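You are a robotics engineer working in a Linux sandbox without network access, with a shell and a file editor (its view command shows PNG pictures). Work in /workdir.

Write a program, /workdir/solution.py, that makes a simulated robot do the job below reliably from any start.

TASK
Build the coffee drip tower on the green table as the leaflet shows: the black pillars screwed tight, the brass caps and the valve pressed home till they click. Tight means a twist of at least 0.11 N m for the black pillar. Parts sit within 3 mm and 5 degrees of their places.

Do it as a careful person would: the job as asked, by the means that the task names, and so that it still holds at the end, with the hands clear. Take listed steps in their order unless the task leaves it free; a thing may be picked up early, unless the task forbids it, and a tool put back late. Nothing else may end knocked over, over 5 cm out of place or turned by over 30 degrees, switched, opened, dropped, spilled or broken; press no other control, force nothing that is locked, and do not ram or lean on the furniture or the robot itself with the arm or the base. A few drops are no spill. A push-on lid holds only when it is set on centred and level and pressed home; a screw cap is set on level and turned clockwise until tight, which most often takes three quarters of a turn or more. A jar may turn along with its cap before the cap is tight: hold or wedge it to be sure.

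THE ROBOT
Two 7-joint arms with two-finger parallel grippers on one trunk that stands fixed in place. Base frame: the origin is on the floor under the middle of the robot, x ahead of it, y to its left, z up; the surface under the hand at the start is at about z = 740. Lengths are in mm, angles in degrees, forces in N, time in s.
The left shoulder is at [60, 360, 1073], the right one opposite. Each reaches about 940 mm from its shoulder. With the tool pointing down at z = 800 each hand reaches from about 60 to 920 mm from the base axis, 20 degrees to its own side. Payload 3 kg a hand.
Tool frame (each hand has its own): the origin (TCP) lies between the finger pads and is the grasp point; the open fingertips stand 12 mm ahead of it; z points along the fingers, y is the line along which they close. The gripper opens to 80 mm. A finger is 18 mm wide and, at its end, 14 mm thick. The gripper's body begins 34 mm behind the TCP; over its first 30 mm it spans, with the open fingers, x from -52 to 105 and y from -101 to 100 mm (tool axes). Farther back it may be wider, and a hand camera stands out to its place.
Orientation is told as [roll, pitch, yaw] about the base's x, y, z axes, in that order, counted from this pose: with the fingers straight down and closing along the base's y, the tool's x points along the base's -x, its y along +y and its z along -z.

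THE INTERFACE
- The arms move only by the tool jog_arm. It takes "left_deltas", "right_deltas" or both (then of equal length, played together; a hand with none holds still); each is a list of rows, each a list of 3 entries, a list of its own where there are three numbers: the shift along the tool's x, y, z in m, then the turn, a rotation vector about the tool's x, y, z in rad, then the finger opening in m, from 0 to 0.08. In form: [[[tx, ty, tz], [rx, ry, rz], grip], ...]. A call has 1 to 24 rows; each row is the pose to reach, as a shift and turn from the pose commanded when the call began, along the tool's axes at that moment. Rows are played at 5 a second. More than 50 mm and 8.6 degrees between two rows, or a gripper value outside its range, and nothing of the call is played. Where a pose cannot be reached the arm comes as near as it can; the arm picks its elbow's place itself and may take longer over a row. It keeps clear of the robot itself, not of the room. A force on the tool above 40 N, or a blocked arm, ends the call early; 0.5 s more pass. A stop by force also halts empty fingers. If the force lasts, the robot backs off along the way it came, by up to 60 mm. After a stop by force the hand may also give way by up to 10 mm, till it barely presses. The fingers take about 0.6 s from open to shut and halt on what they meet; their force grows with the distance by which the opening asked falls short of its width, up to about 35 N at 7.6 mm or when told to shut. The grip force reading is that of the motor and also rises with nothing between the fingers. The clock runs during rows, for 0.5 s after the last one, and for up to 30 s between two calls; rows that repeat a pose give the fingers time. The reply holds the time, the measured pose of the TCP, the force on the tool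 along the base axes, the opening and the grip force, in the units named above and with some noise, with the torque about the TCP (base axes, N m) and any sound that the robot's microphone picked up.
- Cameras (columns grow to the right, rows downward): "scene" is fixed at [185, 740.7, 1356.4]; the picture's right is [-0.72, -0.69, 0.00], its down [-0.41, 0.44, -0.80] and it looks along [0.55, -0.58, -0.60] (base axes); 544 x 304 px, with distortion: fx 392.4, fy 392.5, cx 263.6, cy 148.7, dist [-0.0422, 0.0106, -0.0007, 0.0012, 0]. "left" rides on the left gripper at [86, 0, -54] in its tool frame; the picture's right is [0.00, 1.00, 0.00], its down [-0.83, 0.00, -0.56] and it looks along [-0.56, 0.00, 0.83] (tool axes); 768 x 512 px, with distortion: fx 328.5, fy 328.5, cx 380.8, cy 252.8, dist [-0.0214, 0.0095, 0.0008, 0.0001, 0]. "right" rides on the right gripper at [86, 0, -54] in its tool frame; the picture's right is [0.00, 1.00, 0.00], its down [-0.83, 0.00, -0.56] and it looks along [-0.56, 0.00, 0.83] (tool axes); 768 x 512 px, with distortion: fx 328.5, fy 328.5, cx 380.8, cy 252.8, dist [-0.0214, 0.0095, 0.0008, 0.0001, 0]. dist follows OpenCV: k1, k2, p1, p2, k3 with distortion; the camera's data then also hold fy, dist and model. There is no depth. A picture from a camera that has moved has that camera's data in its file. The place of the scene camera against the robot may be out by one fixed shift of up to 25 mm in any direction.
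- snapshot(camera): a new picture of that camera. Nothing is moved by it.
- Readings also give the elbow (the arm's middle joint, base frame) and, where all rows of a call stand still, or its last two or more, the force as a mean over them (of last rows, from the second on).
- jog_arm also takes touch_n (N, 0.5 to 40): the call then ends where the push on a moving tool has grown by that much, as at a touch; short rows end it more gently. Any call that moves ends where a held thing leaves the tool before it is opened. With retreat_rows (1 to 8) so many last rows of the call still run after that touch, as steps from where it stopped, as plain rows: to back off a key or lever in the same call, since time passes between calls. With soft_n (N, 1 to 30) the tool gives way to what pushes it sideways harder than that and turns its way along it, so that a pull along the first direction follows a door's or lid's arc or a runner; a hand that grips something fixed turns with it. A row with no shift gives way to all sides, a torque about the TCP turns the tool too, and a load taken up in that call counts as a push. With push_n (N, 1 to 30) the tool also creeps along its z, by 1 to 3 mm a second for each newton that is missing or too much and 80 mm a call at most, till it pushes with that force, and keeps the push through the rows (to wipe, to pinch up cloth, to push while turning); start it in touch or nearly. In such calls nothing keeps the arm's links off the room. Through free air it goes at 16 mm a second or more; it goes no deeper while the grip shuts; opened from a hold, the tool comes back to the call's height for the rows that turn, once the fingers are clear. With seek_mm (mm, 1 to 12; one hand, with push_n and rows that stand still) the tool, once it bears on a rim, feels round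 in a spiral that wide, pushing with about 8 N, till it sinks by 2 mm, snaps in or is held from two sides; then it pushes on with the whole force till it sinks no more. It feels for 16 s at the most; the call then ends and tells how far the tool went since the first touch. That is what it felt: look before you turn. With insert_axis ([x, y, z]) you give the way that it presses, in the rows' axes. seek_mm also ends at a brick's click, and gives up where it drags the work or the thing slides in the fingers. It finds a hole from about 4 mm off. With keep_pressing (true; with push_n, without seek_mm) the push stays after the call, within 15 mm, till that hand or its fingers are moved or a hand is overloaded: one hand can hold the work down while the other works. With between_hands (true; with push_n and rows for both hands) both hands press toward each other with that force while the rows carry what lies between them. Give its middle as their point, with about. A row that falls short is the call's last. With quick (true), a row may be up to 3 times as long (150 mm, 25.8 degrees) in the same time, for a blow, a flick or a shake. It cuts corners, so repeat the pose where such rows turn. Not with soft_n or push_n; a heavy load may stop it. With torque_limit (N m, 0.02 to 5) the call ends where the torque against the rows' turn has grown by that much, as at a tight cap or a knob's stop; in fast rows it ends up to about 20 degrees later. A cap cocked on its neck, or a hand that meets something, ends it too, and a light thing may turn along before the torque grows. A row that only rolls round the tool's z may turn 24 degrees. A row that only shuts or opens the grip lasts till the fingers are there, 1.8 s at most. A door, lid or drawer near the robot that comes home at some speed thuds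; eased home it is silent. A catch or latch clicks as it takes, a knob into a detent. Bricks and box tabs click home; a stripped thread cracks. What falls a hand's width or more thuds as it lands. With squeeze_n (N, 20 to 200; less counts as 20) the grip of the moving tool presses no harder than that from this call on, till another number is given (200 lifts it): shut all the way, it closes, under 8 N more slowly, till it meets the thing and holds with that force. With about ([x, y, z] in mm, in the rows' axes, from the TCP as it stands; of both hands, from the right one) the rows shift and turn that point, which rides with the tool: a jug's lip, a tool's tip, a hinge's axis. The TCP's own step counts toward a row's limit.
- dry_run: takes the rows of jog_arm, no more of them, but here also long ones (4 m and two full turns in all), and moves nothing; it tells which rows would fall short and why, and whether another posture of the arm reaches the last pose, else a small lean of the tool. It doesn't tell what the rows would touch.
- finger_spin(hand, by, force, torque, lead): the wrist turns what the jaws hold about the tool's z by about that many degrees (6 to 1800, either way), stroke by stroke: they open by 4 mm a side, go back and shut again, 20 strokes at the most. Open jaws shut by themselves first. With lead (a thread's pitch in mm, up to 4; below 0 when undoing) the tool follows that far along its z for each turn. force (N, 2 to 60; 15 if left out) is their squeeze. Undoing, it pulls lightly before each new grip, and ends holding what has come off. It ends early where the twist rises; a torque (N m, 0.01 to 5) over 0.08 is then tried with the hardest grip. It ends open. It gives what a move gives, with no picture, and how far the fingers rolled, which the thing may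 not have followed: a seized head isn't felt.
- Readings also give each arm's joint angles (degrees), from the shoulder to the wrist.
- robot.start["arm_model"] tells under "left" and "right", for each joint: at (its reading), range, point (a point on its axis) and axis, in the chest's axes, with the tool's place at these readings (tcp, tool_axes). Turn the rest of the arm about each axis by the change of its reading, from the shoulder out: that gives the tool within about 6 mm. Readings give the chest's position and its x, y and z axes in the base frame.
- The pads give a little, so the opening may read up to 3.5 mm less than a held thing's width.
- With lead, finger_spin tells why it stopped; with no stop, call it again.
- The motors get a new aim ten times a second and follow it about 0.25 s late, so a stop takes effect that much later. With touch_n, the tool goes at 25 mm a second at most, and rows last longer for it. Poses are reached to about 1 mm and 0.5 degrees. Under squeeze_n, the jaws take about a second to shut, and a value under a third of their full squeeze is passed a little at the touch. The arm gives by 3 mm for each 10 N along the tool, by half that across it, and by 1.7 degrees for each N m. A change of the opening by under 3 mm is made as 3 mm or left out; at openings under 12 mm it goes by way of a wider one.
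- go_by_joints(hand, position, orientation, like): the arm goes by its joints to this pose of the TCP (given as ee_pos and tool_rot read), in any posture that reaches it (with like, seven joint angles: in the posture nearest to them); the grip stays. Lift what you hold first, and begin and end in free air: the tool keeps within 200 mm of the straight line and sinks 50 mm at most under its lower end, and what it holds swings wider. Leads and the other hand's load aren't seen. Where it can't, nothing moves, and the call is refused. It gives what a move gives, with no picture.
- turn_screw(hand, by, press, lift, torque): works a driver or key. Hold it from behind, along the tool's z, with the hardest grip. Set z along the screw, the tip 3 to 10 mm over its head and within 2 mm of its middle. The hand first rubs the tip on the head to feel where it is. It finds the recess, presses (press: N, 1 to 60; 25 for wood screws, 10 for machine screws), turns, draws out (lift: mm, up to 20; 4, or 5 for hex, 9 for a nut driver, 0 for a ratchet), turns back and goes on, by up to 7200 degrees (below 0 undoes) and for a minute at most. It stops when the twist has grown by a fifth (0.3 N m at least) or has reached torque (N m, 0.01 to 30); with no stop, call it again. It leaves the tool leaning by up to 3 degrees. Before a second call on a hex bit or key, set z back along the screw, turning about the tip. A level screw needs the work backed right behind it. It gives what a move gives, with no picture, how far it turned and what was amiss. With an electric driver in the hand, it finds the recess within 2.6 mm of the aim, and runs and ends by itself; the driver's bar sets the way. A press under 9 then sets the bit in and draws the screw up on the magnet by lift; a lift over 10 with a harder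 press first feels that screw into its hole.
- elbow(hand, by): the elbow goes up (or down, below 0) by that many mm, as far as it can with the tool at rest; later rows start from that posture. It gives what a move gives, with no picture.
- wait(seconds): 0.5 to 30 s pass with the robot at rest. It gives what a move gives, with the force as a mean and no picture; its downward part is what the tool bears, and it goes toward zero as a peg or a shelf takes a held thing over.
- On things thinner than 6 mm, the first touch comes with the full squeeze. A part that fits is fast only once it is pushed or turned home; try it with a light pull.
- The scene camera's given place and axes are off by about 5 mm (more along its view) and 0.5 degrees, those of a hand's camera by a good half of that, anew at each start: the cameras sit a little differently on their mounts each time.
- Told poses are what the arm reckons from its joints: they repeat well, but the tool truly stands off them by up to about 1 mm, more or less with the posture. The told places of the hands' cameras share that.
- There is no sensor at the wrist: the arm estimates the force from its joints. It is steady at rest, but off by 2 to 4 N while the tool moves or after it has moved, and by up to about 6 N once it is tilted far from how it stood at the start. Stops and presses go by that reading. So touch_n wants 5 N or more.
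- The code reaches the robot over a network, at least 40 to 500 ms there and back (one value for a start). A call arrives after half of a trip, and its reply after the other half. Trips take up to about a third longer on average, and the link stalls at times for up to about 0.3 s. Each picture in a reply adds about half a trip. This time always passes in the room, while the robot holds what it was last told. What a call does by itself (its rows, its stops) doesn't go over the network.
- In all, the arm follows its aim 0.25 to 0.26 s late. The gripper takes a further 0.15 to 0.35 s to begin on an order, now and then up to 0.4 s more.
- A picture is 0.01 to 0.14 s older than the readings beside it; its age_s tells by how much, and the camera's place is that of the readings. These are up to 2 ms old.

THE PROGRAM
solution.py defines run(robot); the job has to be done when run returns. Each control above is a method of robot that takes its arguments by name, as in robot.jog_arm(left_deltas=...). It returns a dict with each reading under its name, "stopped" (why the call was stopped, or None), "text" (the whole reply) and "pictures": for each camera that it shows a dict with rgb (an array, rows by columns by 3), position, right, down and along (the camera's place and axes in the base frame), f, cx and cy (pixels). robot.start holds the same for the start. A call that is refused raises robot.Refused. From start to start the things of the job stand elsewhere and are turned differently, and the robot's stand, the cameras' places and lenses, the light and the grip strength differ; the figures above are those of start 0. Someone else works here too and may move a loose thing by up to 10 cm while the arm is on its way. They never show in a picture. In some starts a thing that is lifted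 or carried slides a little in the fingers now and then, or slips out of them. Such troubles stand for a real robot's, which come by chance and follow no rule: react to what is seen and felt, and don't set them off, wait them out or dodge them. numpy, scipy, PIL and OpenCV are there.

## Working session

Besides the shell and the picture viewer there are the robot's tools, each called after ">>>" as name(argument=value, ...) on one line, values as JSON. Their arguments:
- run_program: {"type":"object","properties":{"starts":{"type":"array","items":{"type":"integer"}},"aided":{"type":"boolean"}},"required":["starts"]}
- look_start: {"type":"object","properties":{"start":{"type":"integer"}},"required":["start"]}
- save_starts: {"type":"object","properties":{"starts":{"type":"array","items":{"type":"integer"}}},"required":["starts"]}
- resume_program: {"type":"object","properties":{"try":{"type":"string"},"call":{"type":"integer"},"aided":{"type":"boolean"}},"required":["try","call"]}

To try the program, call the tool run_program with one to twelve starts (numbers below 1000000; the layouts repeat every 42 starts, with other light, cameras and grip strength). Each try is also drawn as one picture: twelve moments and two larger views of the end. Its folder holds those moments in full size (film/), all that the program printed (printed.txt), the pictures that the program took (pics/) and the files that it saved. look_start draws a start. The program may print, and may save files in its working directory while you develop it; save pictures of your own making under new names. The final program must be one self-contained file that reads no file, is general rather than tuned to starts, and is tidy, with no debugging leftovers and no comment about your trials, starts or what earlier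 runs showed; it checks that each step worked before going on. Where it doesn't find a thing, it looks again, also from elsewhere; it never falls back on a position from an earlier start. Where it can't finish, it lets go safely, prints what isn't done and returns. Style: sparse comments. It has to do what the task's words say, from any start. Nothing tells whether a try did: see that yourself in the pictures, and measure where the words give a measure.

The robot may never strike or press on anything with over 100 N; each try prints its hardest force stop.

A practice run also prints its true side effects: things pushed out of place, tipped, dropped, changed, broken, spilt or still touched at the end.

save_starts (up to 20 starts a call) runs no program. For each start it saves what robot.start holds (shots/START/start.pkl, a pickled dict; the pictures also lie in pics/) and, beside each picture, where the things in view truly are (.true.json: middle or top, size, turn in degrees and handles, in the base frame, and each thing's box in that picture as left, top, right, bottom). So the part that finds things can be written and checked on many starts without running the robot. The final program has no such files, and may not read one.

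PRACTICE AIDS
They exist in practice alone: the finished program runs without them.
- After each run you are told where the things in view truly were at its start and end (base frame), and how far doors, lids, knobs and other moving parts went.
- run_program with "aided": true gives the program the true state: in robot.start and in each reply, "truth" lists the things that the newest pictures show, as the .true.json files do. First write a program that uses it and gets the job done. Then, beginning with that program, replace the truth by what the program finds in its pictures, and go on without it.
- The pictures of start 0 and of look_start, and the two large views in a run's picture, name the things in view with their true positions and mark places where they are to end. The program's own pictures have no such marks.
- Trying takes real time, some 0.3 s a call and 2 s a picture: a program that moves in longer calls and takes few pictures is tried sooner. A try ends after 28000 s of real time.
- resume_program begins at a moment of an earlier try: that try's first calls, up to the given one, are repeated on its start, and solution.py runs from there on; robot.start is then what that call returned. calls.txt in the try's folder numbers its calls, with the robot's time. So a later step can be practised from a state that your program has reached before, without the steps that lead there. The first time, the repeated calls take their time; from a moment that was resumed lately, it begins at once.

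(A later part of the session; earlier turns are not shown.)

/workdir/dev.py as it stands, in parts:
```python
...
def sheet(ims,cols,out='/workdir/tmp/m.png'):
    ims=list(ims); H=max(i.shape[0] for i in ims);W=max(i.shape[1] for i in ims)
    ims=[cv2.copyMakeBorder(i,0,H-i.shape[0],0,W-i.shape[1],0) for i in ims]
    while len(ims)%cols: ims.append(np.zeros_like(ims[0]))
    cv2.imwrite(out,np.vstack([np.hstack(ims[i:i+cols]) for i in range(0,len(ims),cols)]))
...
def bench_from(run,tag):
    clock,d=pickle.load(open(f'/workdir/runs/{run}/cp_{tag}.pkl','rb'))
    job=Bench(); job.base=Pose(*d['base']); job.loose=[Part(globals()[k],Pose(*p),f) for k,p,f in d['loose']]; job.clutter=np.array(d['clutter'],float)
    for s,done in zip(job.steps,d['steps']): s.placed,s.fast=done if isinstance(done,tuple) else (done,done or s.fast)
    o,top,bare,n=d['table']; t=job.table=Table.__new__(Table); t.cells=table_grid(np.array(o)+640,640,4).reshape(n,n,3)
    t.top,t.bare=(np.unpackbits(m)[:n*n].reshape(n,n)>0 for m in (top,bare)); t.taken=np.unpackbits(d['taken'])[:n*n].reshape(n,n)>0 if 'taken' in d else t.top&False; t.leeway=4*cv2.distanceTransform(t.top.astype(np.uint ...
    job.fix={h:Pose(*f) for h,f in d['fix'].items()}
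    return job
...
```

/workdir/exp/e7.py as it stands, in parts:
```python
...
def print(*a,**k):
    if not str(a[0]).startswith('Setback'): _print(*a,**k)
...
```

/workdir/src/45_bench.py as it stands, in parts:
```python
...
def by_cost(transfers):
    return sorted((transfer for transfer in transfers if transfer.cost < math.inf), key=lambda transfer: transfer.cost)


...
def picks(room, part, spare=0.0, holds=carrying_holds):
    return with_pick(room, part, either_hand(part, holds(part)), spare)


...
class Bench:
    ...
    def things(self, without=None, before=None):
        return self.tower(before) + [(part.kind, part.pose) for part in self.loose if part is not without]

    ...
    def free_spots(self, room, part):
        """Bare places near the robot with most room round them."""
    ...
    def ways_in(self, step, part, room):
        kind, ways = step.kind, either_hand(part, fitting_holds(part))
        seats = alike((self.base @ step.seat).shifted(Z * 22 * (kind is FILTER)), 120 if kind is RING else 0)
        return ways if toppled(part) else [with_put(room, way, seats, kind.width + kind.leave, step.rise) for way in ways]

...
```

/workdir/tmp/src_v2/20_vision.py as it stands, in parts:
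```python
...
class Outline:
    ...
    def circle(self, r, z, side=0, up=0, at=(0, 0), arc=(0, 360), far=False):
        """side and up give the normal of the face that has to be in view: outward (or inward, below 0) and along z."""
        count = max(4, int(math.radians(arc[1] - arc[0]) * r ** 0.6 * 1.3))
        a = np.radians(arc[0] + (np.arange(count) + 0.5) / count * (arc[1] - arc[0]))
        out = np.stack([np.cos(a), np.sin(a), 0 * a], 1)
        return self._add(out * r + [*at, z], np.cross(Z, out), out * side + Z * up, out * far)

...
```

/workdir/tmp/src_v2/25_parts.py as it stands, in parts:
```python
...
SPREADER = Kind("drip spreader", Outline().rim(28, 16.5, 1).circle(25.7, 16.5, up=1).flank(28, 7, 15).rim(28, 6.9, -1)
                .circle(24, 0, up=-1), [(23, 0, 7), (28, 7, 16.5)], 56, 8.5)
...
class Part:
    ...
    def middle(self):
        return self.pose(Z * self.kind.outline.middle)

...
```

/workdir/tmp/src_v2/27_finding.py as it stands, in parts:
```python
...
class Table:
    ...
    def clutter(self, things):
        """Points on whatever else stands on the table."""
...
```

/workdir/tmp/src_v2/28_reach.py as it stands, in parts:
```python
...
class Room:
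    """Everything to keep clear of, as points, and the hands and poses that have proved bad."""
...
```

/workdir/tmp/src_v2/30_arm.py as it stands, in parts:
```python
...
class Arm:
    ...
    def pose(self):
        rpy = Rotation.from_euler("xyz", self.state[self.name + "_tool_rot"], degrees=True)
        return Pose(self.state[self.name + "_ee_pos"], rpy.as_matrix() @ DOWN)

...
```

>>> run_program(starts=[133,134,135,136,137,138,139,140], aided=true)

```text
start 133: the program ran to its end; ended at 1285 s after 416 calls; force stops 0; side effects: none; picture: runs/058_start133/film.png
truly, at the start (base frame, mm): beech pillar middle [679.0, -116.0, 811.0], turned -83.0 degrees; beech pillar middle [687.0, -170.0, 811.0], turned -83.0 degrees; beech pillar middle [694.0, -225.0, 811.0], turned -83.0 degrees; walnut ring middle [545.0, 224.0, 745.0], turned -60.0 degrees; walnut ring middle [705.0, 193.0, 745.0], turned -97.0 degrees; amber carafe middle [583.0, 367.0, 774.0], turned 117.0 degrees; grounds glass middle [352.0, 7.0, 774.0], turned 122.0 degrees; blue drip tank middle [690.0, 319.0, 779.0], turned 43.0 degrees; stem filter middle [864.0, -160.0, 766.0], turned -25.0 degrees; drip spreader middle [843.0, -30.0, 748.0], turned -90.0 degrees; tank cover middle [742.0, -19.0, 748.0], turned 152.0 degrees; black pillar middle [610.0, -125.0, 814.0], turned -83.0 degrees; brass cap middle [469.0, -275.0, 748.0], turned -139.0 degrees; black pillar middle [617.0, -179.0, 814.0], turned -83.0 degrees; brass cap middle [782.0, -145.0, 748.0], turned 160.0 degrees; black pillar middle [624.0, -234.0, 814.0], turned -83.0 degrees
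truly, at the end (base frame, mm): beech pillar middle [639.0, 1.0, 932.0], turned -141.0 degrees; beech pillar middle [565.0, 69.0, 932.0], turned -155.0 degrees; beech pillar middle [543.0, -29.0, 932.0], turned -50.0 degrees; walnut ring middle [597.0, 11.0, 868.0], turned -102.0 degrees; walnut ring middle [596.0, 11.0, 978.0], turned -103.0 degrees; amber carafe middle [582.0, 14.0, 797.0], turned 120.0 degrees; grounds glass middle [583.0, 14.0, 889.0], turned 124.0 degrees; blue drip tank middle [582.0, 14.0, 1004.0], turned 31.0 degrees; stem filter middle [583.0, 14.0, 885.0], turned -22.0 degrees; drip spreader middle [583.0, 13.0, 924.0], turned -58.0 degrees; tank cover middle [583.0, 13.0, 1044.0], turned 124.0 degrees; black pillar middle [639.0, 1.0, 825.0], turned -72.0 degrees; brass cap middle [565.0, 69.0, 993.0], turned 17.0 degrees; black pillar middle [543.0, -29.0, 825.0], turned -57.0 degrees; brass cap middle [543.0, -29.0, 993.0], turned -58.0 degrees; black pillar middle [565.0, 69.0, 825.0], turned -146.0 degrees
finished 1285.0 19

start 134: the program ran to its end; ended at 1326 s after 431 calls; force stops 0; side effects: none; picture: runs/058_start134/film.png
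truly, at the start (base frame, mm): beech pillar middle [710.0, -16.0, 811.0], turned -88.0 degrees; beech pillar middle [711.0, -71.0, 811.0], turned -88.0 degrees; beech pillar middle [713.0, -126.0, 811.0], turned -88.0 degrees; walnut ring middle [584.0, 286.0, 745.0], turned -66.0 degrees; walnut ring middle [773.0, 300.0, 745.0], turned -88.0 degrees; amber carafe middle [389.0, 401.0, 774.0], turned 152.0 degrees; grounds glass middle [573.0, 439.0, 774.0], turned 16.0 degrees; blue drip tank middle [759.0, 436.0, 779.0], turned -33.0 degrees; stem filter middle [512.0, -174.0, 766.0], turned -92.0 degrees; drip spreader middle [465.0, 151.0, 748.0], turned 108.0 degrees; tank cover middle [452.0, -36.0, 748.0], turned -47.0 degrees; black pillar middle [640.0, -19.0, 814.0], turned -88.0 degrees; brass cap middle [767.0, 127.0, 748.0], turned -141.0 degrees; black pillar middle [641.0, -74.0, 814.0], turned -88.0 degrees; brass cap middle [792.0, -152.0, 748.0], turned -127.0 degrees; black pillar middle [643.0, -129.0, 814.0], turned -88.0 degrees
truly, at the end (base frame, mm): beech pillar middle [593.0, 66.0, 932.0], turned -141.0 degrees; beech pillar middle [685.0, 105.0, 932.0], turned -50.0 degrees; beech pillar middle [606.0, 165.0, 932.0], turned -140.0 degrees; walnut ring middle [643.0, 111.0, 978.0], turned -97.0 degrees; walnut ring middle [643.0, 111.0, 868.0], turned -97.0 degrees; amber carafe middle [627.0, 113.0, 797.0], turned -140.0 degrees; grounds glass middle [628.0, 113.0, 889.0], turned -6.0 degrees; blue drip tank middle [628.0, 114.0, 1004.0], turned -39.0 degrees; stem filter middle [629.0, 113.0, 885.0], turned -70.0 degrees; drip spreader middle [629.0, 113.0, 924.0], turned 143.0 degrees; tank cover middle [628.0, 112.0, 1044.0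], turned -38.0 degrees; black pillar middle [685.0, 105.0, 825.0], turned -51.0 degrees; brass cap middle [606.0, 165.0, 993.0], turned 22.0 degrees; black pillar middle [593.0, 66.0, 825.0], turned -53.0 degrees; brass cap middle [593.0, 66.0, 993.0], turned -68.0 degrees; black pillar middle [606.0, 166.0, 825.0], turned -141.0 degrees
finished 1326.1 19

start 135: the program ran to its end; ended at 1912 s after 542 calls; force stops 0; side effects: none; picture: runs/058_start135/film.png
truly, at the start (base frame, mm): beech pillar middle [548.0, -143.0, 811.0], turned -60.0 degrees; beech pillar middle [576.0, -190.0, 811.0], turned -60.0 degrees; beech pillar middle [603.0, -238.0, 811.0], turned -60.0 degrees; walnut ring middle [467.0, 200.0, 745.0], turned -95.0 degrees; walnut ring middle [690.0, 192.0, 745.0], turned -92.0 degrees; amber carafe middle [493.0, 338.0, 774.0], turned 21.0 degrees; grounds glass middle [627.0, 332.0, 774.0], turned 141.0 degrees; blue drip tank middle [733.0, 319.0, 779.0], turned -118.0 degrees; stem filter middle [760.0, -40.0, 766.0], turned 97.0 degrees; drip spreader middle [730.0, 76.0, 748.0], turned 93.0 degrees; tank cover middle [781.0, -155.0, 748.0], turned -64.0 degrees; black pillar middle [488.0, -178.0, 814.0], turned -60.0 degrees; brass cap middle [695.0, -149.0, 748.0], turned 73.0 degrees; black pillar middle [515.0, -226.0, 814.0], turned -60.0 degrees; brass cap middle [511.0, -388.0, 748.0], turned -93.0 degrees; black pillar middle [543.0, -273.0, 814.0], turned -60.0 degrees
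truly, at the end (base frame, mm): beech pillar middle [548.0, -143.0, 811.0], turned -60.0 degrees; beech pillar middle [576.0, -190.0, 811.0], turned -60.0 degrees; beech pillar middle [603.0, -238.0, 811.0], turned -60.0 degrees; walnut ring middle [592.0, 15.0, 868.0], turned -102.0 degrees; walnut ring middle [690.0, 192.0, 745.0], turned -92.0 degrees; amber carafe middle [577.0, 18.0, 797.0], turned 76.0 degrees; grounds glass middle [627.0, 332.0, 774.0], turned 141.0 degrees; blue drip tank middle [733.0, 319.0, 779.0], turned -118.0 degrees; stem filter middle [760.0, -40.0, 766.0], turned 97.0 degrees; drip spreader middle [730.0, 76.0, 748.0], turned 93.0 degrees; tank cover middle [781.0, -155.0, 748.0], turned -64.0 degrees; black pillar middle [635.0, 6.0, 825.0], turned -72.0 degrees; brass cap middle [695.0, -149.0, 748.0], turned 73.0 degrees; black pillar middle [560.0, 72.0, 825.0], turned -71.0 degrees; brass cap middle [511.0, -388.0, 748.0], turned -93.0 degrees; black pillar middle [539.0, -26.0, 825.0], turned -56.0 degrees
TROUBLE gave up on the grounds glass 6

start 136: the program ran to its end; ended at 1399 s after 436 calls; force stops 0; side effects: none; picture: runs/058_start136/film.png
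truly, at the start (base frame, mm): beech pillar middle [794.0, -140.0, 811.0], turned -95.0 degrees; beech pillar middle [789.0, -195.0, 811.0], turned -95.0 degrees; beech pillar middle [784.0, -249.0, 811.0], turned -95.0 degrees; walnut ring middle [623.0, 255.0, 745.0], turned -84.0 degrees; walnut ring middle [793.0, 240.0, 745.0], turned -109.0 degrees; amber carafe middle [537.0, 381.0, 774.0], turned 169.0 degrees; grounds glass middle [717.0, 402.0, 774.0], turned 161.0 degrees; blue drip tank middle [825.0, 402.0, 779.0], turned -137.0 degrees; stem filter middle [927.0, -183.0, 766.0], turned -55.0 degrees; drip spreader middle [870.0, -25.0, 748.0], turned -51.0 degrees; tank cover middle [496.0, 81.0, 748.0], turned 130.0 degrees; black pillar middle [724.0, -134.0, 814.0], turned -95.0 degrees; brass cap middle [858.0, 52.0, 748.0], turned 76.0 degrees; black pillar middle [719.0, -189.0, 814.0], turned -95.0 degrees; brass cap middle [547.0, -216.0, 748.0], turned -74.0 degrees; black pillar middle [715.0, -244.0, 814.0], turned -95.0 degrees
truly, at the end (base frame, mm): beech pillar middle [400.0, 208.0, 799.0], turned -94.0 degrees; beech pillar middle [519.0, -124.0, 799.0], turned -125.0 degrees; beech pillar middle [784.0, -249.0, 811.0], turned -95.0 degrees; walnut ring middle [623.0, 255.0, 745.0], turned -84.0 degrees; walnut ring middle [695.0, 53.0, 868.0], turned -104.0 degrees; amber carafe middle [680.0, 56.0, 797.0], turned -175.0 degrees; grounds glass middle [682.0, 57.0, 889.0], turned 148.0 degrees; blue drip tank middle [825.0, 402.0, 779.0], turned -137.0 degrees; stem filter middle [681.0, 57.0, 886.0], turned -143.0 degrees; drip spreader middle [915.0, -101.0, 748.0], turned -51.0 degrees; tank cover middle [496.0, 81.0, 748.0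], turned 130.0 degrees; black pillar middle [664.0, 113.0, 825.0], turned 154.0 degrees; brass cap middle [432.0, -300.0, 748.0], turned 10.0 degrees; black pillar middle [640.0, 15.0, 825.0], turned -58.0 degrees; brass cap middle [547.0, -216.0, 748.0], turned -74.0 degrees; black pillar middle [737.0, 43.0, 825.0], turned -132.0 degrees
TROUBLE gave up on the drip spreader 8

start 137: the program ran to its end; ended at 1394 s after 438 calls; force stops 0; side effects: none; picture: runs/058_start137/film.png
truly, at the start (base frame, mm): beech pillar middle [717.0, -80.0, 811.0], turned -95.0 degrees; beech pillar middle [712.0, -134.0, 811.0], turned -95.0 degrees; beech pillar middle [708.0, -189.0, 811.0], turned -95.0 degrees; walnut ring middle [546.0, 270.0, 745.0], turned 35.0 degrees; walnut ring middle [782.0, 281.0, 745.0], turned -2.0 degrees; amber carafe middle [390.0, 320.0, 774.0], turned 12.0 degrees; grounds glass middle [668.0, 417.0, 774.0], turned 139.0 degrees; blue drip tank middle [783.0, 395.0, 779.0], turned -82.0 degrees; stem filter middle [433.0, 92.0, 766.0], turned 24.0 degrees; drip spreader middle [863.0, -2.0, 748.0], turned -157.0 degrees; tank cover middle [811.0, -107.0, 748.0], turned 83.0 degrees; black pillar middle [647.0, -74.0, 814.0], turned -95.0 degrees; brass cap middle [517.0, 91.0, 748.0], turned 0.0 degrees; black pillar middle [643.0, -129.0, 814.0], turned -95.0 degrees; brass cap middle [485.0, -123.0, 748.0], turned 28.0 degrees; black pillar middle [638.0, -184.0, 814.0], turned -95.0 degrees
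truly, at the end (base frame, mm): beech pillar middle [399.0, -151.0, 799.0], turned -80.0 degrees; beech pillar middle [490.0, -2.0, 799.0], turned -95.0 degrees; beech pillar middle [400.0, -241.0, 799.0], turned -109.0 degrees; walnut ring middle [546.0, 270.0, 745.0], turned 35.0 degrees; walnut ring middle [622.0, 73.0, 868.0], turned 23.0 degrees; amber carafe middle [628.0, 59.0, 797.0], turned 97.0 degrees; grounds glass middle [627.0, 59.0, 889.0], turned 133.0 degrees; blue drip tank middle [783.0, 395.0, 779.0], turned -82.0 degrees; stem filter middle [628.0, 58.0, 886.0], turned -12.0 degrees; drip spreader middle [863.0, -2.0, 748.0], turned -157.0 degrees; tank cover middle [811.0, -107.0, 748.0], turned 83.0 degrees; black pillar middle [605.0, 113.0, 825.0], turned 10.0 degrees; brass cap middle [435.0, 211.0, 748.0], turned -33.0 degrees; black pillar middle [686.0, 53.0, 825.0], turned -124.0 degrees; brass cap middle [485.0, -123.0, 748.0], turned 28.0 degrees; black pillar middle [594.0, 13.0, 825.0], turned -111.0 degrees
TROUBLE gave up on the drip spreader 8

start 138: the program ran to its end; ended at 1359 s after 452 calls; force stops 0; side effects: none; picture: runs/058_start138/film.png
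truly, at the start (base frame, mm): beech pillar middle [650.0, -40.0, 811.0], turned -90.0 degrees; beech pillar middle [650.0, -95.0, 811.0], turned -90.0 degrees; beech pillar middle [650.0, -150.0, 811.0], turned -90.0 degrees; walnut ring middle [339.0, 238.0, 745.0], turned -169.0 degrees; walnut ring middle [705.0, 289.0, 745.0], turned -104.0 degrees; amber carafe middle [589.0, 462.0, 774.0], turned 15.0 degrees; grounds glass middle [428.0, 444.0, 774.0], turned -113.0 degrees; blue drip tank middle [731.0, 160.0, 779.0], turned -126.0 degrees; stem filter middle [374.0, -139.0, 766.0], turned 99.0 degrees; drip spreader middle [760.0, 59.0, 748.0], turned -166.0 degrees; tank cover middle [776.0, -153.0, 748.0], turned 13.0 degrees; black pillar middle [580.0, -40.0, 814.0], turned -90.0 degrees; brass cap middle [708.0, -47.0, 748.0], turned -10.0 degrees; black pillar middle [580.0, -95.0, 814.0], turned -90.0 degrees; black pillar middle [580.0, -150.0, 814.0], turned -90.0 degrees; brass cap middle [463.0, -28.0, 748.0], turned 67.0 degrees
truly, at the end (base frame, mm): beech pillar middle [636.0, 104.0, 932.0], turned -129.0 degrees; beech pillar middle [558.0, 168.0, 932.0], turned -70.0 degrees; beech pillar middle [542.0, 69.0, 932.0], turned -55.0 degrees; walnut ring middle [570.0, 102.0, 868.0], turned 140.0 degrees; walnut ring middle [593.0, 111.0, 978.0], turned -99.0 degrees; amber carafe middle [580.0, 113.0, 797.0], turned 5.0 degrees; grounds glass middle [580.0, 114.0, 889.0], turned -138.0 degrees; blue drip tank middle [579.0, 113.0, 1004.0], turned -120.0 degrees; stem filter middle [579.0, 114.0, 885.0], turned 134.0 degrees; drip spreader middle [580.0, 114.0, 924.0], turned 125.0 degrees; tank cover middle [579.0, 112.0, 1044.0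], turned 19.0 degrees; black pillar middle [636.0, 103.0, 825.0], turned -68.0 degrees; brass cap middle [636.0, 104.0, 993.0], turned 33.0 degrees; black pillar middle [542.0, 68.0, 825.0], turned -55.0 degrees; brass cap middle [542.0, 68.0, 993.0], turned -39.0 degrees; black pillar middle [559.0, 168.0, 825.0], turned 6.0 degrees
finished 1359.1 19

start 139: the program ran to its end; ended at 1441 s after 454 calls; force stops 0; side effects: none; picture: runs/058_start139/film.png
truly, at the start (base frame, mm): beech pillar middle [650.0, -140.0, 811.0], turned -90.0 degrees; beech pillar middle [650.0, -195.0, 811.0], turned -90.0 degrees; beech pillar middle [650.0, -250.0, 811.0], turned -90.0 degrees; walnut ring middle [364.0, 15.0, 745.0], turned 133.0 degrees; walnut ring middle [712.0, 224.0, 745.0], turned -89.0 degrees; amber carafe middle [464.0, 161.0, 774.0], turned 65.0 degrees; grounds glass middle [755.0, -43.0, 774.0], turned -43.0 degrees; blue drip tank middle [359.0, 268.0, 779.0], turned 170.0 degrees; stem filter middle [605.0, -386.0, 766.0], turned 85.0 degrees; drip spreader middle [840.0, -146.0, 748.0], turned 17.0 degrees; tank cover middle [587.0, 164.0, 748.0], turned 14.0 degrees; black pillar middle [580.0, -140.0, 814.0], turned -90.0 degrees; brass cap middle [474.0, -126.0, 748.0], turned -29.0 degrees; black pillar middle [580.0, -195.0, 814.0], turned -90.0 degrees; brass cap middle [445.0, -59.0, 748.0], turned 140.0 degrees; black pillar middle [580.0, -250.0, 814.0], turned -90.0 degrees
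truly, at the end (base frame, mm): beech pillar middle [635.0, -1.0, 932.0], turned -129.0 degrees; beech pillar middle [558.0, 64.0, 932.0], turned -144.0 degrees; beech pillar middle [540.0, -36.0, 932.0], turned -39.0 degrees; walnut ring middle [568.0, -3.0, 868.0], turned 140.0 degrees; walnut ring middle [592.0, 6.0, 978.0], turned -100.0 degrees; amber carafe middle [577.0, 8.0, 797.0], turned 40.0 degrees; grounds glass middle [577.0, 8.0, 889.0], turned -6.0 degrees; blue drip tank middle [577.0, 8.0, 1004.0], turned 160.0 degrees; stem filter middle [576.0, 7.0, 885.0], turned 121.0 degrees; drip spreader middle [577.0, 7.0, 924.0], turned 22.0 degrees; tank cover middle [577.0, 9.0, 1044.0], turned -87.0 degrees; black pillar middle [635.0, -1.0, 825.0], turned -68.0 degrees; brass cap middle [540.0, -36.0, 993.0], turned -40.0 degrees; black pillar middle [540.0, -36.0, 825.0], turned -54.0 degrees; brass cap middle [635.0, -1.0, 993.0], turned -44.0 degrees; black pillar middle [558.0, 63.0, 825.0], turned -142.0 degrees
finished 1440.4 19

start 140: the program ran to its end; ended at 1384 s after 489 calls; force stops 0; side effects: none; picture: runs/058_start140/film.png
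truly, at the start (base frame, mm): beech pillar middle [800.0, -40.0, 811.0], turned -90.0 degrees; beech pillar middle [800.0, -95.0, 811.0], turned -90.0 degrees; beech pillar middle [800.0, -150.0, 811.0], turned -90.0 degrees; walnut ring middle [676.0, 294.0, 745.0], turned -64.0 degrees; walnut ring middle [850.0, 323.0, 745.0], turned -95.0 degrees; amber carafe middle [597.0, 466.0, 774.0], turned 127.0 degrees; grounds glass middle [712.0, 467.0, 774.0], turned 127.0 degrees; blue drip tank middle [804.0, 454.0, 779.0], turned 76.0 degrees; stem filter middle [592.0, -24.0, 766.0], turned 13.0 degrees; drip spreader middle [873.0, 118.0, 748.0], turned 4.0 degrees; tank cover middle [882.0, -179.0, 748.0], turned -168.0 degrees; black pillar middle [730.0, -40.0, 814.0], turned -90.0 degrees; brass cap middle [608.0, 55.0, 748.0], turned -178.0 degrees; black pillar middle [730.0, -95.0, 814.0], turned -90.0 degrees; brass cap middle [648.0, -252.0, 748.0], turned -137.0 degrees; black pillar middle [730.0, -150.0, 814.0], turned -90.0 degrees
truly, at the end (base frame, mm): beech pillar middle [712.0, 173.0, 932.0], turned -88.0 degrees; beech pillar middle [688.0, 76.0, 932.0], turned -44.0 degrees; walnut ring middle [741.0, 114.0, 868.0], turned -104.0 degrees; walnut ring middle [742.0, 113.0, 978.0], turned -104.0 degrees; amber carafe middle [728.0, 118.0, 797.0], turned 97.0 degrees; grounds glass middle [727.0, 116.0, 889.0], turned 112.0 degrees; blue drip tank middle [727.0, 117.0, 1004.0], turned 62.0 degrees; stem filter middle [727.0, 117.0, 885.0], turned -16.0 degrees; drip spreader middle [727.0, 117.0, 924.0], turned 122.0 degrees; tank cover middle [727.0, 118.0, 1044.0], turned -152.0 degrees; black pillar middle [784.0, 103.0, 825.0],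 turned -57.0 degrees; brass cap middle [712.0, 174.0, 993.0], turned 172.0 degrees; black pillar middle [687.0, 76.0, 825.0], turned -58.0 degrees; brass cap middle [688.0, 76.0, 993.0], turned -76.0 degrees; black pillar middle [712.0, 173.0, 825.0], turned -102.0 degrees; brass cap middle [784.0, 103.0, 993.0], turned -101.0 degrees
finished 1384.4 19
```

```bash
cd /workdir; for s in 135 136 137; do echo "== $s"; grep "TROUBLE" runs/058_start$s/log.txt | sort | uniq -c; n=$(grep -n "TROUBLE" runs/058_start$s/log.txt | tail -21 | head -1 | cut -d: -f1); sed -n "$((n-9)),$((n+6))p" runs/058_start$s/log.txt | cut -c1-260; done
```

```text
== 135
      1 !! TROUBLE the carafe slipped out
      3 !! TROUBLE the grounds glass was not found
  inserted: short 4.0
    [finger_spin right 613s] fingers rolled: 1000.0 | strokes: 7 z 862.4 F [ 3.3 -0.3 -1.1] gap 29.7
    [finger_spin right 658s] fingers rolled: 417.0 | strokes: 5 | stopped: the twist at the wrist rose to the torque asked for z 861.6 F [ 3.9 -1.4  0.9] gap 29.7
    [finger_spin right 671s] fingers rolled: 1.0 | strokes: 2 | stopped: the twist at the wrist rose to the torque asked for z 861.4 F [ 1.8 -1.7  0. ] gap 29.7
  seat 0.82 [-0.2  0.4] base [579.   17.3] -11.6 T[539.0, -26.0, 825.0] tilt 0 d014
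== checkpoint 03 clock 674.6 wall 705
PLAN carafe left cost 8.2 pick [494.2 338.6 774.1] -105/6 put -72/6 1.3s
  likeness 0.57 [494.5 338.1 774.1] T[493.0, 338.0, 774.0] tilt 0 d015
    [jog_arm left 692s] stopped in row 1 (left hand): the held thing left the tool; the commanded pose is now the measured one z 870.5 F [ 0.8 -2.4 -0.4] gap 18.3
!! TROUBLE the carafe slipped out
SEEK [495.1 338.5 870.5]
  refresh 3 base [0.3 0.3] 0.0 forgot []
  stock 3 False [('carafe', [470.0, 365.0, 774.0], 0, 0.68, 'T[470.0, 364.0, 774.0] tilt 0')]
  refresh 8 base [-0.1  0.1] -0.1 forgot []
  stock 8 False []
  elbow right crook 148 off 72 -> 23 [ 0.3 -0.4  0.3]
== 136
     10 !! TROUBLE no way to shift the drip spreader
     11 !! TROUBLE no way to take and place the drip spreader
      1 !! TROUBLE the drip spreader is not where it was
PLAN stem filter left cost 5.4 pick [400. -33. 766.] -45/-0 put -29/-0 0.4s
  likeness 0.77 [400.3 -32.4 766. ] T[400.0, -33.0, 766.0] tilt 0 d036
  took: moved [0.3 0.5 0. ] gap 11.4 hold [0.5 0.  1. ] [0. 0. 0.]
  hold [-0.   0.3  0.1] [0.3 0.1 0. ] score 0.63 gap 11.4 [680.3  58.5 987.4] tilt 0.4 T[680.0, 58.0, 988.0] tilt 1 d037
  tower [680.5  57.2] -13.6 guides [ 0.6 -0.4] -0.0 score 0.68 0.69 d038
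    [jog_arm left 888s] touch z 918.1 F [-0.6 -1.4  0.6] gap 11.4
  inserted: short 0.0
  seat 0.65 [ 0.9 -0.2] base [680.6  57.4] -13.6 T[681.0, 57.0, 886.0] tilt 0 d039
== checkpoint 12 clock 891.8 wall 978
!! TROUBLE no way to take and place the drip spreader
!! TROUBLE no way to shift the drip spreader
SEEK None
  refresh 8 base [-0.1 -0.3] 0.0 forgot []
  in seat False []
  stock 8 True [('drip spreader', [916.0, -101.0, 748.0], 0, 0.62, 'T[915.0, -101.0, 748.0] tilt 0')]
!! TROUBLE no way to take and place the drip spreader
== 137
     10 !! TROUBLE no way to shift the drip spreader
     11 !! TROUBLE no way to take and place the drip spreader
PLAN stem filter right cost 5.1 pick [432.7  91.9 766. ] 75/-0 put 38/-0 0.8s
  likeness 0.73 [433.6  91.5 766. ] T[433.0, 92.0, 766.0] tilt 0 d037
  took: moved [ 0.9 -0.4  0. ] gap 11.2 hold [-0.6  0.  -0.2] [0. 0. 0.]
  hold [-0.5 -0.4 -0.1] [-0.1 -0.4  0. ] score 0.63 gap 11.2 [628.5  59.  987.9] tilt 0.6 T[627.0, 60.0, 989.0] tilt 1 d038
  tower [627.7  59. ] -6.5 guides [-0.4 -0. ] -0.0 score 0.69 0.66 d039
    [jog_arm right 874s] touch z 916.7 F [ 0.  -0.3  3.7] gap 11.2
  inserted: short 0.0
  seat 0.69 [ 0.6 -0.9] base [628.2  59. ] -6.5 T[628.0, 58.0, 886.0] tilt 0 d040
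== checkpoint 13 clock 878.4 wall 950
!! TROUBLE no way to take and place the drip spreader
!! TROUBLE no way to shift the drip spreader
SEEK None
  refresh 8 base [0.  0.3] 0.0 forgot []
  in seat False []
  stock 8 True [('drip spreader', [864.0, -2.0, 748.0], 0, 0.61, 'T[863.0, -2.0, 748.0] tilt 0')]
!! TROUBLE no way to take and place the drip spreader
```

```bash
cd /workdir && cat dev.py | head -70; cat tmp/t18.py | head -40; head -1 runs/058_start135/log.txt | cut -c1-1200; ls runs/058_start135/pics | head -20
```

```text
import glob,json,os,sys,pickle,time
sys.path.append("/workdir")
exec(''.join(open(f).read() for f in sorted(glob.glob('/workdir/src/*.py'))))
np.set_printoptions(precision=2,suppress=True,linewidth=170)
def fix_of(c): return Pose(c[:3],Rotation.from_rotvec(c[3:]).as_matrix())
def load(f,fix=None,gap=80):
    f=f[:-4] if f.endswith('.png') else f
    d=json.load(open(f+'.json')); d['rgb']=cv2.imread(f+'.png')[...,::-1]
    v=View(d,gap,fix or Pose(np.zeros(3))); v.name=f; return v
def L0(run,n):
    f=glob.glob(f'/workdir/runs/{run}_start0/pics/{n}_*.png')[0]; h='left' if 'left' in f else 'right'
    return load(f,fix_of(np.load(f'/workdir/tmp/cal0_{h}.npy')))
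def show(view,outline,pose,size=360,hidden=None,pad=12,text=''):
    _,px,n=trace(view,outline,pose,hidden)
    if not len(px): px=view.project(pose.p[None])
    c=(px.min(0)+px.max(0))/2; w=(px.max(0)-px.min(0)).max()+2*pad; s=size/w
    M=np.array([[-s,0,size/2+s*c[0]],[0,-s,size/2+s*c[1]]])
    im=cv2.warpAffine(np.ascontiguousarray(view.rgb[...,::-1]),M,(size,size),flags=cv2.INTER_CUBIC)
    for p in px@M[:,:2].T+M[:,2]: cv2.circle(im,(int(p[0]*8),int(p[1]*8)),8,(255,0,255),-1,cv2.LINE_AA,3)
    cv2.putText(im,text,(3,12),0,0.42,(0,0,255),1)
    return im
def sheet(ims,cols,out='/workdir/tmp/m.png'):
    ims=list(ims); H=max(i.shape[0] for i in ims);W=max(i.shape[1] for i in ims)
    ims=[cv2.copyMakeBorder(i,0,H-i.shape[0],0,W-i.shape[1],0) for i in ims]
    while len(ims)%cols: ims.append(np.zeros_like(ims[0]))
    cv2.imwrite(out,np.vstack([np.hstack(ims[i:i+cols]) for i in range(0,len(ims),cols)]))
def survey_views(run):
    clock,st=pickle.load(open(f'/workdir/runs/{run}/cp_00.pkl','rb'))
    fs=sorted(f for f in glob.glob(f'/workdir/runs/{run}/pics/*.png') if 'scene' not in f)
    return [load(f,Pose(*st['fix']['left' if 'left' in f else 'right'])) for f in fs],Pose(*st['base'])
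def ortho(views,middle,reach=520,step=2,z=TABLE):
    g=table_grid(middle,reach,step); g[:,2]=z; n=int(len(g)**.5)
    st=[]
    for v in views:
        px=v.project(g); c=v.pick(v.rgb,px).astype(np.float32); c[~v.sees(px)]=np.nan; st.append(c)
    import warnings
    with warnings.catch_warnings():
        warnings.simplefilter('ignore'); m=np.nan_to_num(np.nanmedian(st,0))
    return np.ascontiguousarray(m.reshape(n,n,3)[::-1,::-1,::-1].astype(np.uint8)),g,n
def bench_from(run,tag):
    clock,d=pickle.load(open(f'/workdir/runs/{run}/cp_{tag}.pkl','rb'))
    job=Bench(); job.base=Pose(*d['base']); job.loose=[Part(globals()[k],Pose(*p),f) for k,p,f in d['loose']]; job.clutter=np.array(d['clutter'],float)
    for s,done in zip(job.steps,d['steps']): s.placed,s.fast=done if isinstance(done,tuple) else (done,done or s.fast)
    o,top,bare,n=d['table']; t=job.table=Table.__new__(Table); t.cells=table_grid(np.array(o)+640,640,4).reshape(n,n,3)
    t.top,t.bare=(np.unpackbits(m)[:n*n].reshape(n,n)>0 for m in (top,bare)); t.taken=np.unpackbits(d['taken'])[:n*n].reshape(n,n)>0 if 'taken' in d else t.top&False; t.leeway=4*cv2.distanceTransform(t.top.astype(np.uint8),cv2.DIST_L2,3)
    job.fix={h:Pose(*f) for h,f in d['fix'].items()}
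    return job
def pic(run,n,job,gap=80):
    f=glob.glob(f'/workdir/runs/{run}/pics/{n:03d}_*.png')[0]
    return load(f,job.fix['left' if 'left' in f else 'right'],gap)

def holds_of(run,only=''):
    """yields (tag, kind, hold before, view, bench, truth, try number) for each check_hold of a run"""
    import re
    d=f'/workdir/runs/{run}'; fs=sorted(f for f in glob.glob(d+'/pics/*.png') if '000_' not in f); cp='00'; i=0; n=0; K={k.name:k for k in LOOKS}
    for l in open(d+'/log.txt'):
        if l.startswith('== checkpoint'): cp=l.split()[2]
        if l.startswith('PLAN'): n=0
        if l.startswith('  hold'):
            tag=l.split()[-1]; name,hp,hR,fp,fR,gap,clock,hand,truth=pickle.load(open(f'{d}/{tag}_hold.pkl','rb')); n+=1
            est=np.array(re.search(r'gap \S+ \[(.*?)\]',l)[1].split(),float); h=Pose(hp,hR); k=K[name]
            for j in range(i,len(fs)):
                c=json.load(open(fs[j][:-4]+'.json')); tool_=Pose(c['position'],np.array([c[x] for x in('right','down','along')]).T)@Pose(LENS,MOUNT).inv()
                if hand in fs[j] and dist((tool_@h)(Z*k.outline.middle),est)<12: i=j+1; break
            else: continue
            if only in name: yield tag,k,h,load(fs[j],Pose(fp,fR),gap),bench_from(run,cp),truth,n
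def fk(M,q):
    T=Pose(np.zeros(3)); out=[]
    for p,a,at,x in zip(M['point'],M['axis'],M['at'],q):
        R=turn(unit(a)*(x-at)); p=np.array(p); out.append((T(p)+Z*1073,T.R@unit(a))); T=T@Pose(p-R@p,R)
exec(open('/workdir/dev.py').read())
D=lambda g:'%.0f/%.0f'%(wrap(bearing(g.R[:,1])-90),np.degrees(np.arcsin(-g.R[2,0])))
def txt(t,final):
    return '%s %s%.0f%s'%(t.part.kind.name.split()[-1 if 'pillar' not in t.part.kind.name else 0][:4],t.hand[0],t.cost,'' if final else '>')
runs={int(f.split('start')[1].split('/')[0])%42:f.split('/')[1] for f in sorted(glob.glob('runs/*/cp_00.pkl')) if f.split('/')[1]>'029'}
for s in ([int(a) for a in sys.argv[2:]] or sorted(runs)[int(sys.argv[1])::2]):
    B=bench_from(runs[s],'00'); out=[]; t1=time.time(); n=0
    for i,step in enumerate(B.steps[1:]):
        try:
            for _ in range(12):
                t,final=B.plan(step); n+=1
                if t.cost>16: out.append('%d:'%(i+1)+txt(t,final))
                B.loose.remove(t.part)
                if final: break
                B.loose.append(Part(t.part.kind,t.end))
        except Trouble as e: out.append('!!! '+str(e)[24:]+str([np.round(p.middle-B.base.p) for p in B.loose if p.kind is step.kind]))
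        step.placed=step.fast=True
    print(s,'%.0fs'%(time.time()-t1),'n',n,' '.join(out),flush=True)
  stock 14 False [('walnut ring', [453.0, 201.0, 745.0], 0, 0.77), ('walnut ring', [676.0, 193.0, 745.0], 0, 0.62), ('black pillar', [489.0, -179.0, 814.0], 0, 0.77), ('black pillar', [516.0, -226.0, 814.0], 0, 0.68), ('black pillar', [544.0, -274.0, 814.0], 0, 0.58), ('beech pillar', [549.0, -143.0, 811.0], 0, 0.78), ('beech pillar', [577.0, -191.0, 811.0], 0, 0.74), ('beech pillar', [605.0, -238.0, 811.0], 0, 0.68), ('carafe', [494.0, 339.0, 774.0], 0, 0.72), ('drip tank', [734.0, 320.0, 779.0], 0, 0.52), ('tank cover', [782.0, -156.0, 749.0], 0, 0.51), ('stem filter', [761.0, -40.0, 766.0], 0, 0.74), ('drip spreader', [731.0, 76.0, 748.0], 0, 0.39), ('drip valve', [539.0, -335.0, 812.0], 0, 0.69), ('brass cap', [513.0, -388.0, 748.0], 101, 0.66), ('brass cap', [697.0, -150.0, 748.0], 101, 0.65), ('brass cap', [633.0, -195.0, 750.0], 0, 0.63)]
000_left.json
000_left.png
000_right.json
000_right.png
000_scene.json
000_scene.png
004_left.json
004_left.png
006_left.json
006_left.png
008_left.json
008_left.png
011_left.json
011_left.png
013_left.json
013_left.png
016_left.json
016_left.png
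018_left.json
018_left.png
```

```bash
cd /workdir && cat src/28_reach.py
```

```text
# ---------------------------------------------------------------- reach and clearance

SHOULDER = {"left": np.array([60.0, 360.0, 1073.0]), "right": np.array([60.0, -360.0, 1073.0])}
PARK = {"left": Pose([430, 500, 1100], tool(0)), "right": Pose([430, -500, 1100], tool(0))}
UPPER_ARM, FOREARM, WRIST_OFFSET, HAND_LENGTH = 326.6, 392.8, 88.0, 207.0
FOREARM_KINK = math.atan2(82.5, 384)
STRAY = 22.0


def cross(a, b):
    return np.array([a[1] * b[2] - a[2] * b[1], a[2] * b[0] - a[0] * b[2], a[0] * b[1] - a[1] * b[0]])


def direction(v):
    return v / max(math.sqrt(v @ v), 1e-9)


class Posture:
    """The arm with its tool at pose and its elbow up, or swung aside by that angle."""

    def __init__(self, hand, pose, swing=0.0):
        shoulder, z = SHOULDER[hand], pose.axis
        self.hand, self.pose, self.knuckle = hand, pose, pose.p - HAND_LENGTH * z
        ahead = (self.knuckle - shoulder) * [1, 1, 0]
        forearm = direction(ahead) + 0.2 * Z
        # Close under the shoulder, with the tool upright, the wrist can bend the other way.
        self.tucked = z[2] < -0.998 and ahead @ ahead < 470 ** 2 and pose.p[2] < 900
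        for _ in range(5):
            out = direction(ahead if self.tucked else forearm - (forearm @ z) * z)
            self.wrist = self.knuckle - WRIST_OFFSET * out
            self.span = math.sqrt((self.wrist - shoulder) @ (self.wrist - shoulder))
            along = (self.wrist - shoulder) / self.span
            up = direction(Z - along[2] * along)
            up = up * math.cos(math.radians(swing)) + cross(along, up) * math.sin(math.radians(swing)) if swing else up
            foot = min((UPPER_ARM ** 2 - FOREARM ** 2 + self.span ** 2) / (2 * self.span), UPPER_ARM)
            self.crook = math.sqrt(max(UPPER_ARM ** 2 - foot ** 2, 0))
            self.elbow = shoulder + foot * along + self.crook * up
            bone, side = direction(self.wrist - self.elbow), cross(up, along)
            forearm = bone * math.cos(FOREARM_KINK) + cross(side, bone) * math.sin(FOREARM_KINK)
        self.forearm, self.hinge = forearm, direction(cross(out if self.tucked else forearm, z))
        self.bend = math.degrees(math.copysign(math.acos(max(-1, min(1, forearm @ z))), forearm @ out if self.tucked else 1))
        self.roll = math.degrees(math.acos(max(-1, min(1, self.hinge @ side))))
        spin = math.degrees(math.atan2(pose.R[:, 1] @ -out, pose.R[:, 0] @ -out))
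        self.spin = wrap(spin * -SIDE[hand] - 45) + 45
        offsets = (p - PARK[hand].p * [1, -1, 1] for p in (pose.p - 70 * z, self.knuckle))
        self.from_other_hand = min(math.hypot(x, y, min(up, 0)) for x, y, up in offsets)

    @property
    def excess(self):
        """Above 0 where it is beyond the arm's range."""
        span, bend = (222, -20) if self.tucked else (250, 14)
        return max(span - self.span, self.span - 716, bend - self.bend, self.bend - 160, self.roll - 115,
                   -108 - self.spin, self.spin - 197, 240 - self.from_other_hand)

    @property
    def strain(self):
        return (max(self.span - 670, 0) / 25) ** 2 + (max(30 - self.bend, 0) / 12) ** 2 + (self.roll / 70) ** 2 \
            + (self.spin / 110) ** 2 + (max(330 - self.span, 0) / 50) ** 2

    @property
    def links(self):
        """Capsules round the wrist and forearm: two ends and a radius."""
        z, wrist, middle = self.pose.axis, self.wrist, self.wrist - 250 * self.forearm
        left, right = wrist - 70 * self.hinge, wrist + 70 * self.hinge
        return ((self.pose.p - 145 * z, self.knuckle - 10 * z, 50), (self.knuckle, wrist, 50), (left, right, 54),
                (left, middle, 50), (right, middle, 50), (wrist, middle, 62), (middle, self.elbow, 75))


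def hand_boxes(gap):
    """The hand in its tool frame: lower and upper corners. The first four are the fingers."""
    h = gap / 2
    boxes = [((-9, h, -5), (9, h + 15, 12)), ((-9, -h - 15, -5), (9, -h, 12)),
             ((-10.5, h + 5, -34), (10.5, h + 26, -5)), ((-10.5, -h - 26, -34), (10.5, -h - 5, -5)),
             ((-19, -102, -100), (19, 102, -34)), ((-32, -50, -105), (32, 50, -75)), ((-52, -21, -82), (-28, 21, -41)),
             ((73, -16, -84), (109, 16, -45)), ((19, -6, -95), (73, 6, -66)), ((-80, -80, -160), (80, 80, -104))]
    return np.array(boxes, float)


CORNERS = np.array(list(itertools.product((0, 1), repeat=3)))


def heights(pose, boxes):
    """How far each box is above the table."""
    return (boxes[:, CORNERS, np.arange(3)] @ pose.R[2]).min(1) + pose.p[2] - TABLE


class Room:
    """Everything to keep clear of, as points, and the hands and poses that have proved bad."""

    def __init__(self, points, failed=()):
        self.points, self.failed = points, failed

    def gaps(self, pose, boxes):
        """The distance of each box from the nearest obstacle."""
        near = self.points - pose.p
        near = near[np.einsum("ij,ij->i", near, near) < 215 ** 2] @ pose.R
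        if not len(near):
            return np.full(len(boxes), 50.0)
        outside = np.maximum(np.maximum(boxes[:, None, 0] - near, near - boxes[:, None, 1]), 0)
        return np.sqrt(np.einsum("ijk,ijk->ij", outside, outside).min(1))

    def gap_round(self, kind, pose):
        """The distance of a part from the table and the nearest obstacle."""
        near = pose.inv()(self.points[np.abs(self.points - pose.p).max(1) < 170])[:, None]
        x, y, r, low, high = kind.solids.T
        beside, beyond = np.hypot(near[..., 0] - x, near[..., 1] - y) - r, np.maximum(low - near[..., 2], near[..., 2] - high)
        return np.hypot(np.maximum(beside, 0), np.maximum(beyond, 0)).min(initial=pose(kind.skin)[:, 2].min() - TABLE)

    def has_failed(self, hand, pose):
        return any(hand == name and dist(pose.p, bad.p) < 25 and twist(pose, bad) < 11 for name, bad in self.failed)

    def links_gap(self, posture):
        links = posture.links
        lowest = min(min(a[2], b[2]) - r for a, b, r in links)
        high, gap = self.points[self.points[:, 2] > lowest - 70], min(70.0, lowest - TABLE)
        for a, b, r in links if len(high) else ():
            share = np.clip((high - a) @ (b - a) / ((b - a) @ (b - a)), 0, 1)
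            off = high - a - share[:, None] * (b - a)
            gap = min(gap, math.sqrt(np.einsum("ij,ij->i", off, off).min()) - r)
        return gap

    def arm_gap(self, posture):
        """The least gap round the arm, whose elbow may stray to either side."""
        gap = self.links_gap(posture)
        return min([gap] + [self.links_gap(Posture(posture.hand, posture.pose, swing)) for swing in (-STRAY, STRAY) if gap < 60])
```

```bash
cd /workdir && cat > tmp/t20.py <<'EOF'
exec(open('/workdir/dev.py').read())
for run,tag in (('058_start136','12'),('058_start137','13')):
    B=bench_from(run,tag); step=[s for s in B.steps if not s.done][0]; part=[p for p in B.loose if p.kind is SPREADER][0]
    room=B.room(B.things(part)); print(run,part.middle,part.tilt,part.pose.p,'picks',[(t.hand,round(t.cost,1)) for t in picks(room,part,50)[:4]], 'tower only',[(t.hand,round(t.cost,1)) for t in picks(Room(np.zeros((1,3))),part,50)[:3]])
    print(' ways in',[(t.hand,round(t.cost,1)) for t in by_cost(B.ways_in(step,part,room))[:4]])
    near=B.clutter[np.hypot(*(B.clutter-part.middle)[:,:2].T)<150]; print(' clutter near',len(near),near.min(0),near.max(0), np.sort(np.hypot(*(near-part.middle)[:,:2].T))[:5])
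    print(' spots',B.free_spots(B.room(B.things(part,step)),Part(SPREADER,part.at_origin,0)))
    im=np.full((600,600,3),255,np.uint8); P=lambda p:(int(300-(p[1]-part.middle[1])*0.8),int(200-(p[0]-part.middle[0])*0.8))
    for p in room.points: cv2.circle(im,P(p),1,(0,0,int(min(255,(p[2]-740)*2))),-1)
    for p in part.skin: cv2.circle(im,P(p),1,(255,0,0),-1)
    globals().setdefault('ims',[]).append(im)
sheet(ims,2)
EOF
python3 tmp/t20.py
```

```text
058_start136 [ 915.52 -101.09  748.25] 0.0 [ 915.52 -101.09  740.  ] picks [] tower only []
 ways in [('left', np.float64(3.7)), ('left', np.float64(3.8)), ('right', np.float64(3.8)), ('right', np.float64(3.8))]
 clutter near 52 [ 766.3 -206.5  752. ] [ 819.9 -112.3  766. ] [ 97.25  98.35  98.65  99.6  101.08]
 spots [array([400.  , -32.63, 740.  ]), array([ 400.  , -152.63,  740.  ]), array([430.  , 357.37, 740.  ]), array([490.  , 447.37, 740.  ]), array([670.  , 387.37, 740.  ]), array([400.  , 117.37, 740.  ])]
058_start137 [863.68  -2.09 748.25] 0.0 [863.68  -2.09 740.  ] picks [] tower only [('right', np.float64(12.6)), ('right', np.float64(15.0)), ('right', np.float64(20.2))]
 ways in [('left', np.float64(3.7)), ('left', np.float64(3.8)), ('right', np.float64(3.8)), ('right', np.float64(3.8))]
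 clutter near 65 [725.6 -86.2 752. ] [ 978.6  139.5 1025. ] [110.6  111.21 111.96 112.84 113.86]
 spots [array([400.  ,  89.05, 740.  ]), array([400.  , 359.05, 740.  ]), array([430.  , 479.05, 740.  ]), array([640.  , 389.05, 740.  ]), array([400.  , -30.95, 740.  ]), array([ 490.  , -300.95,  740.  ])]
```

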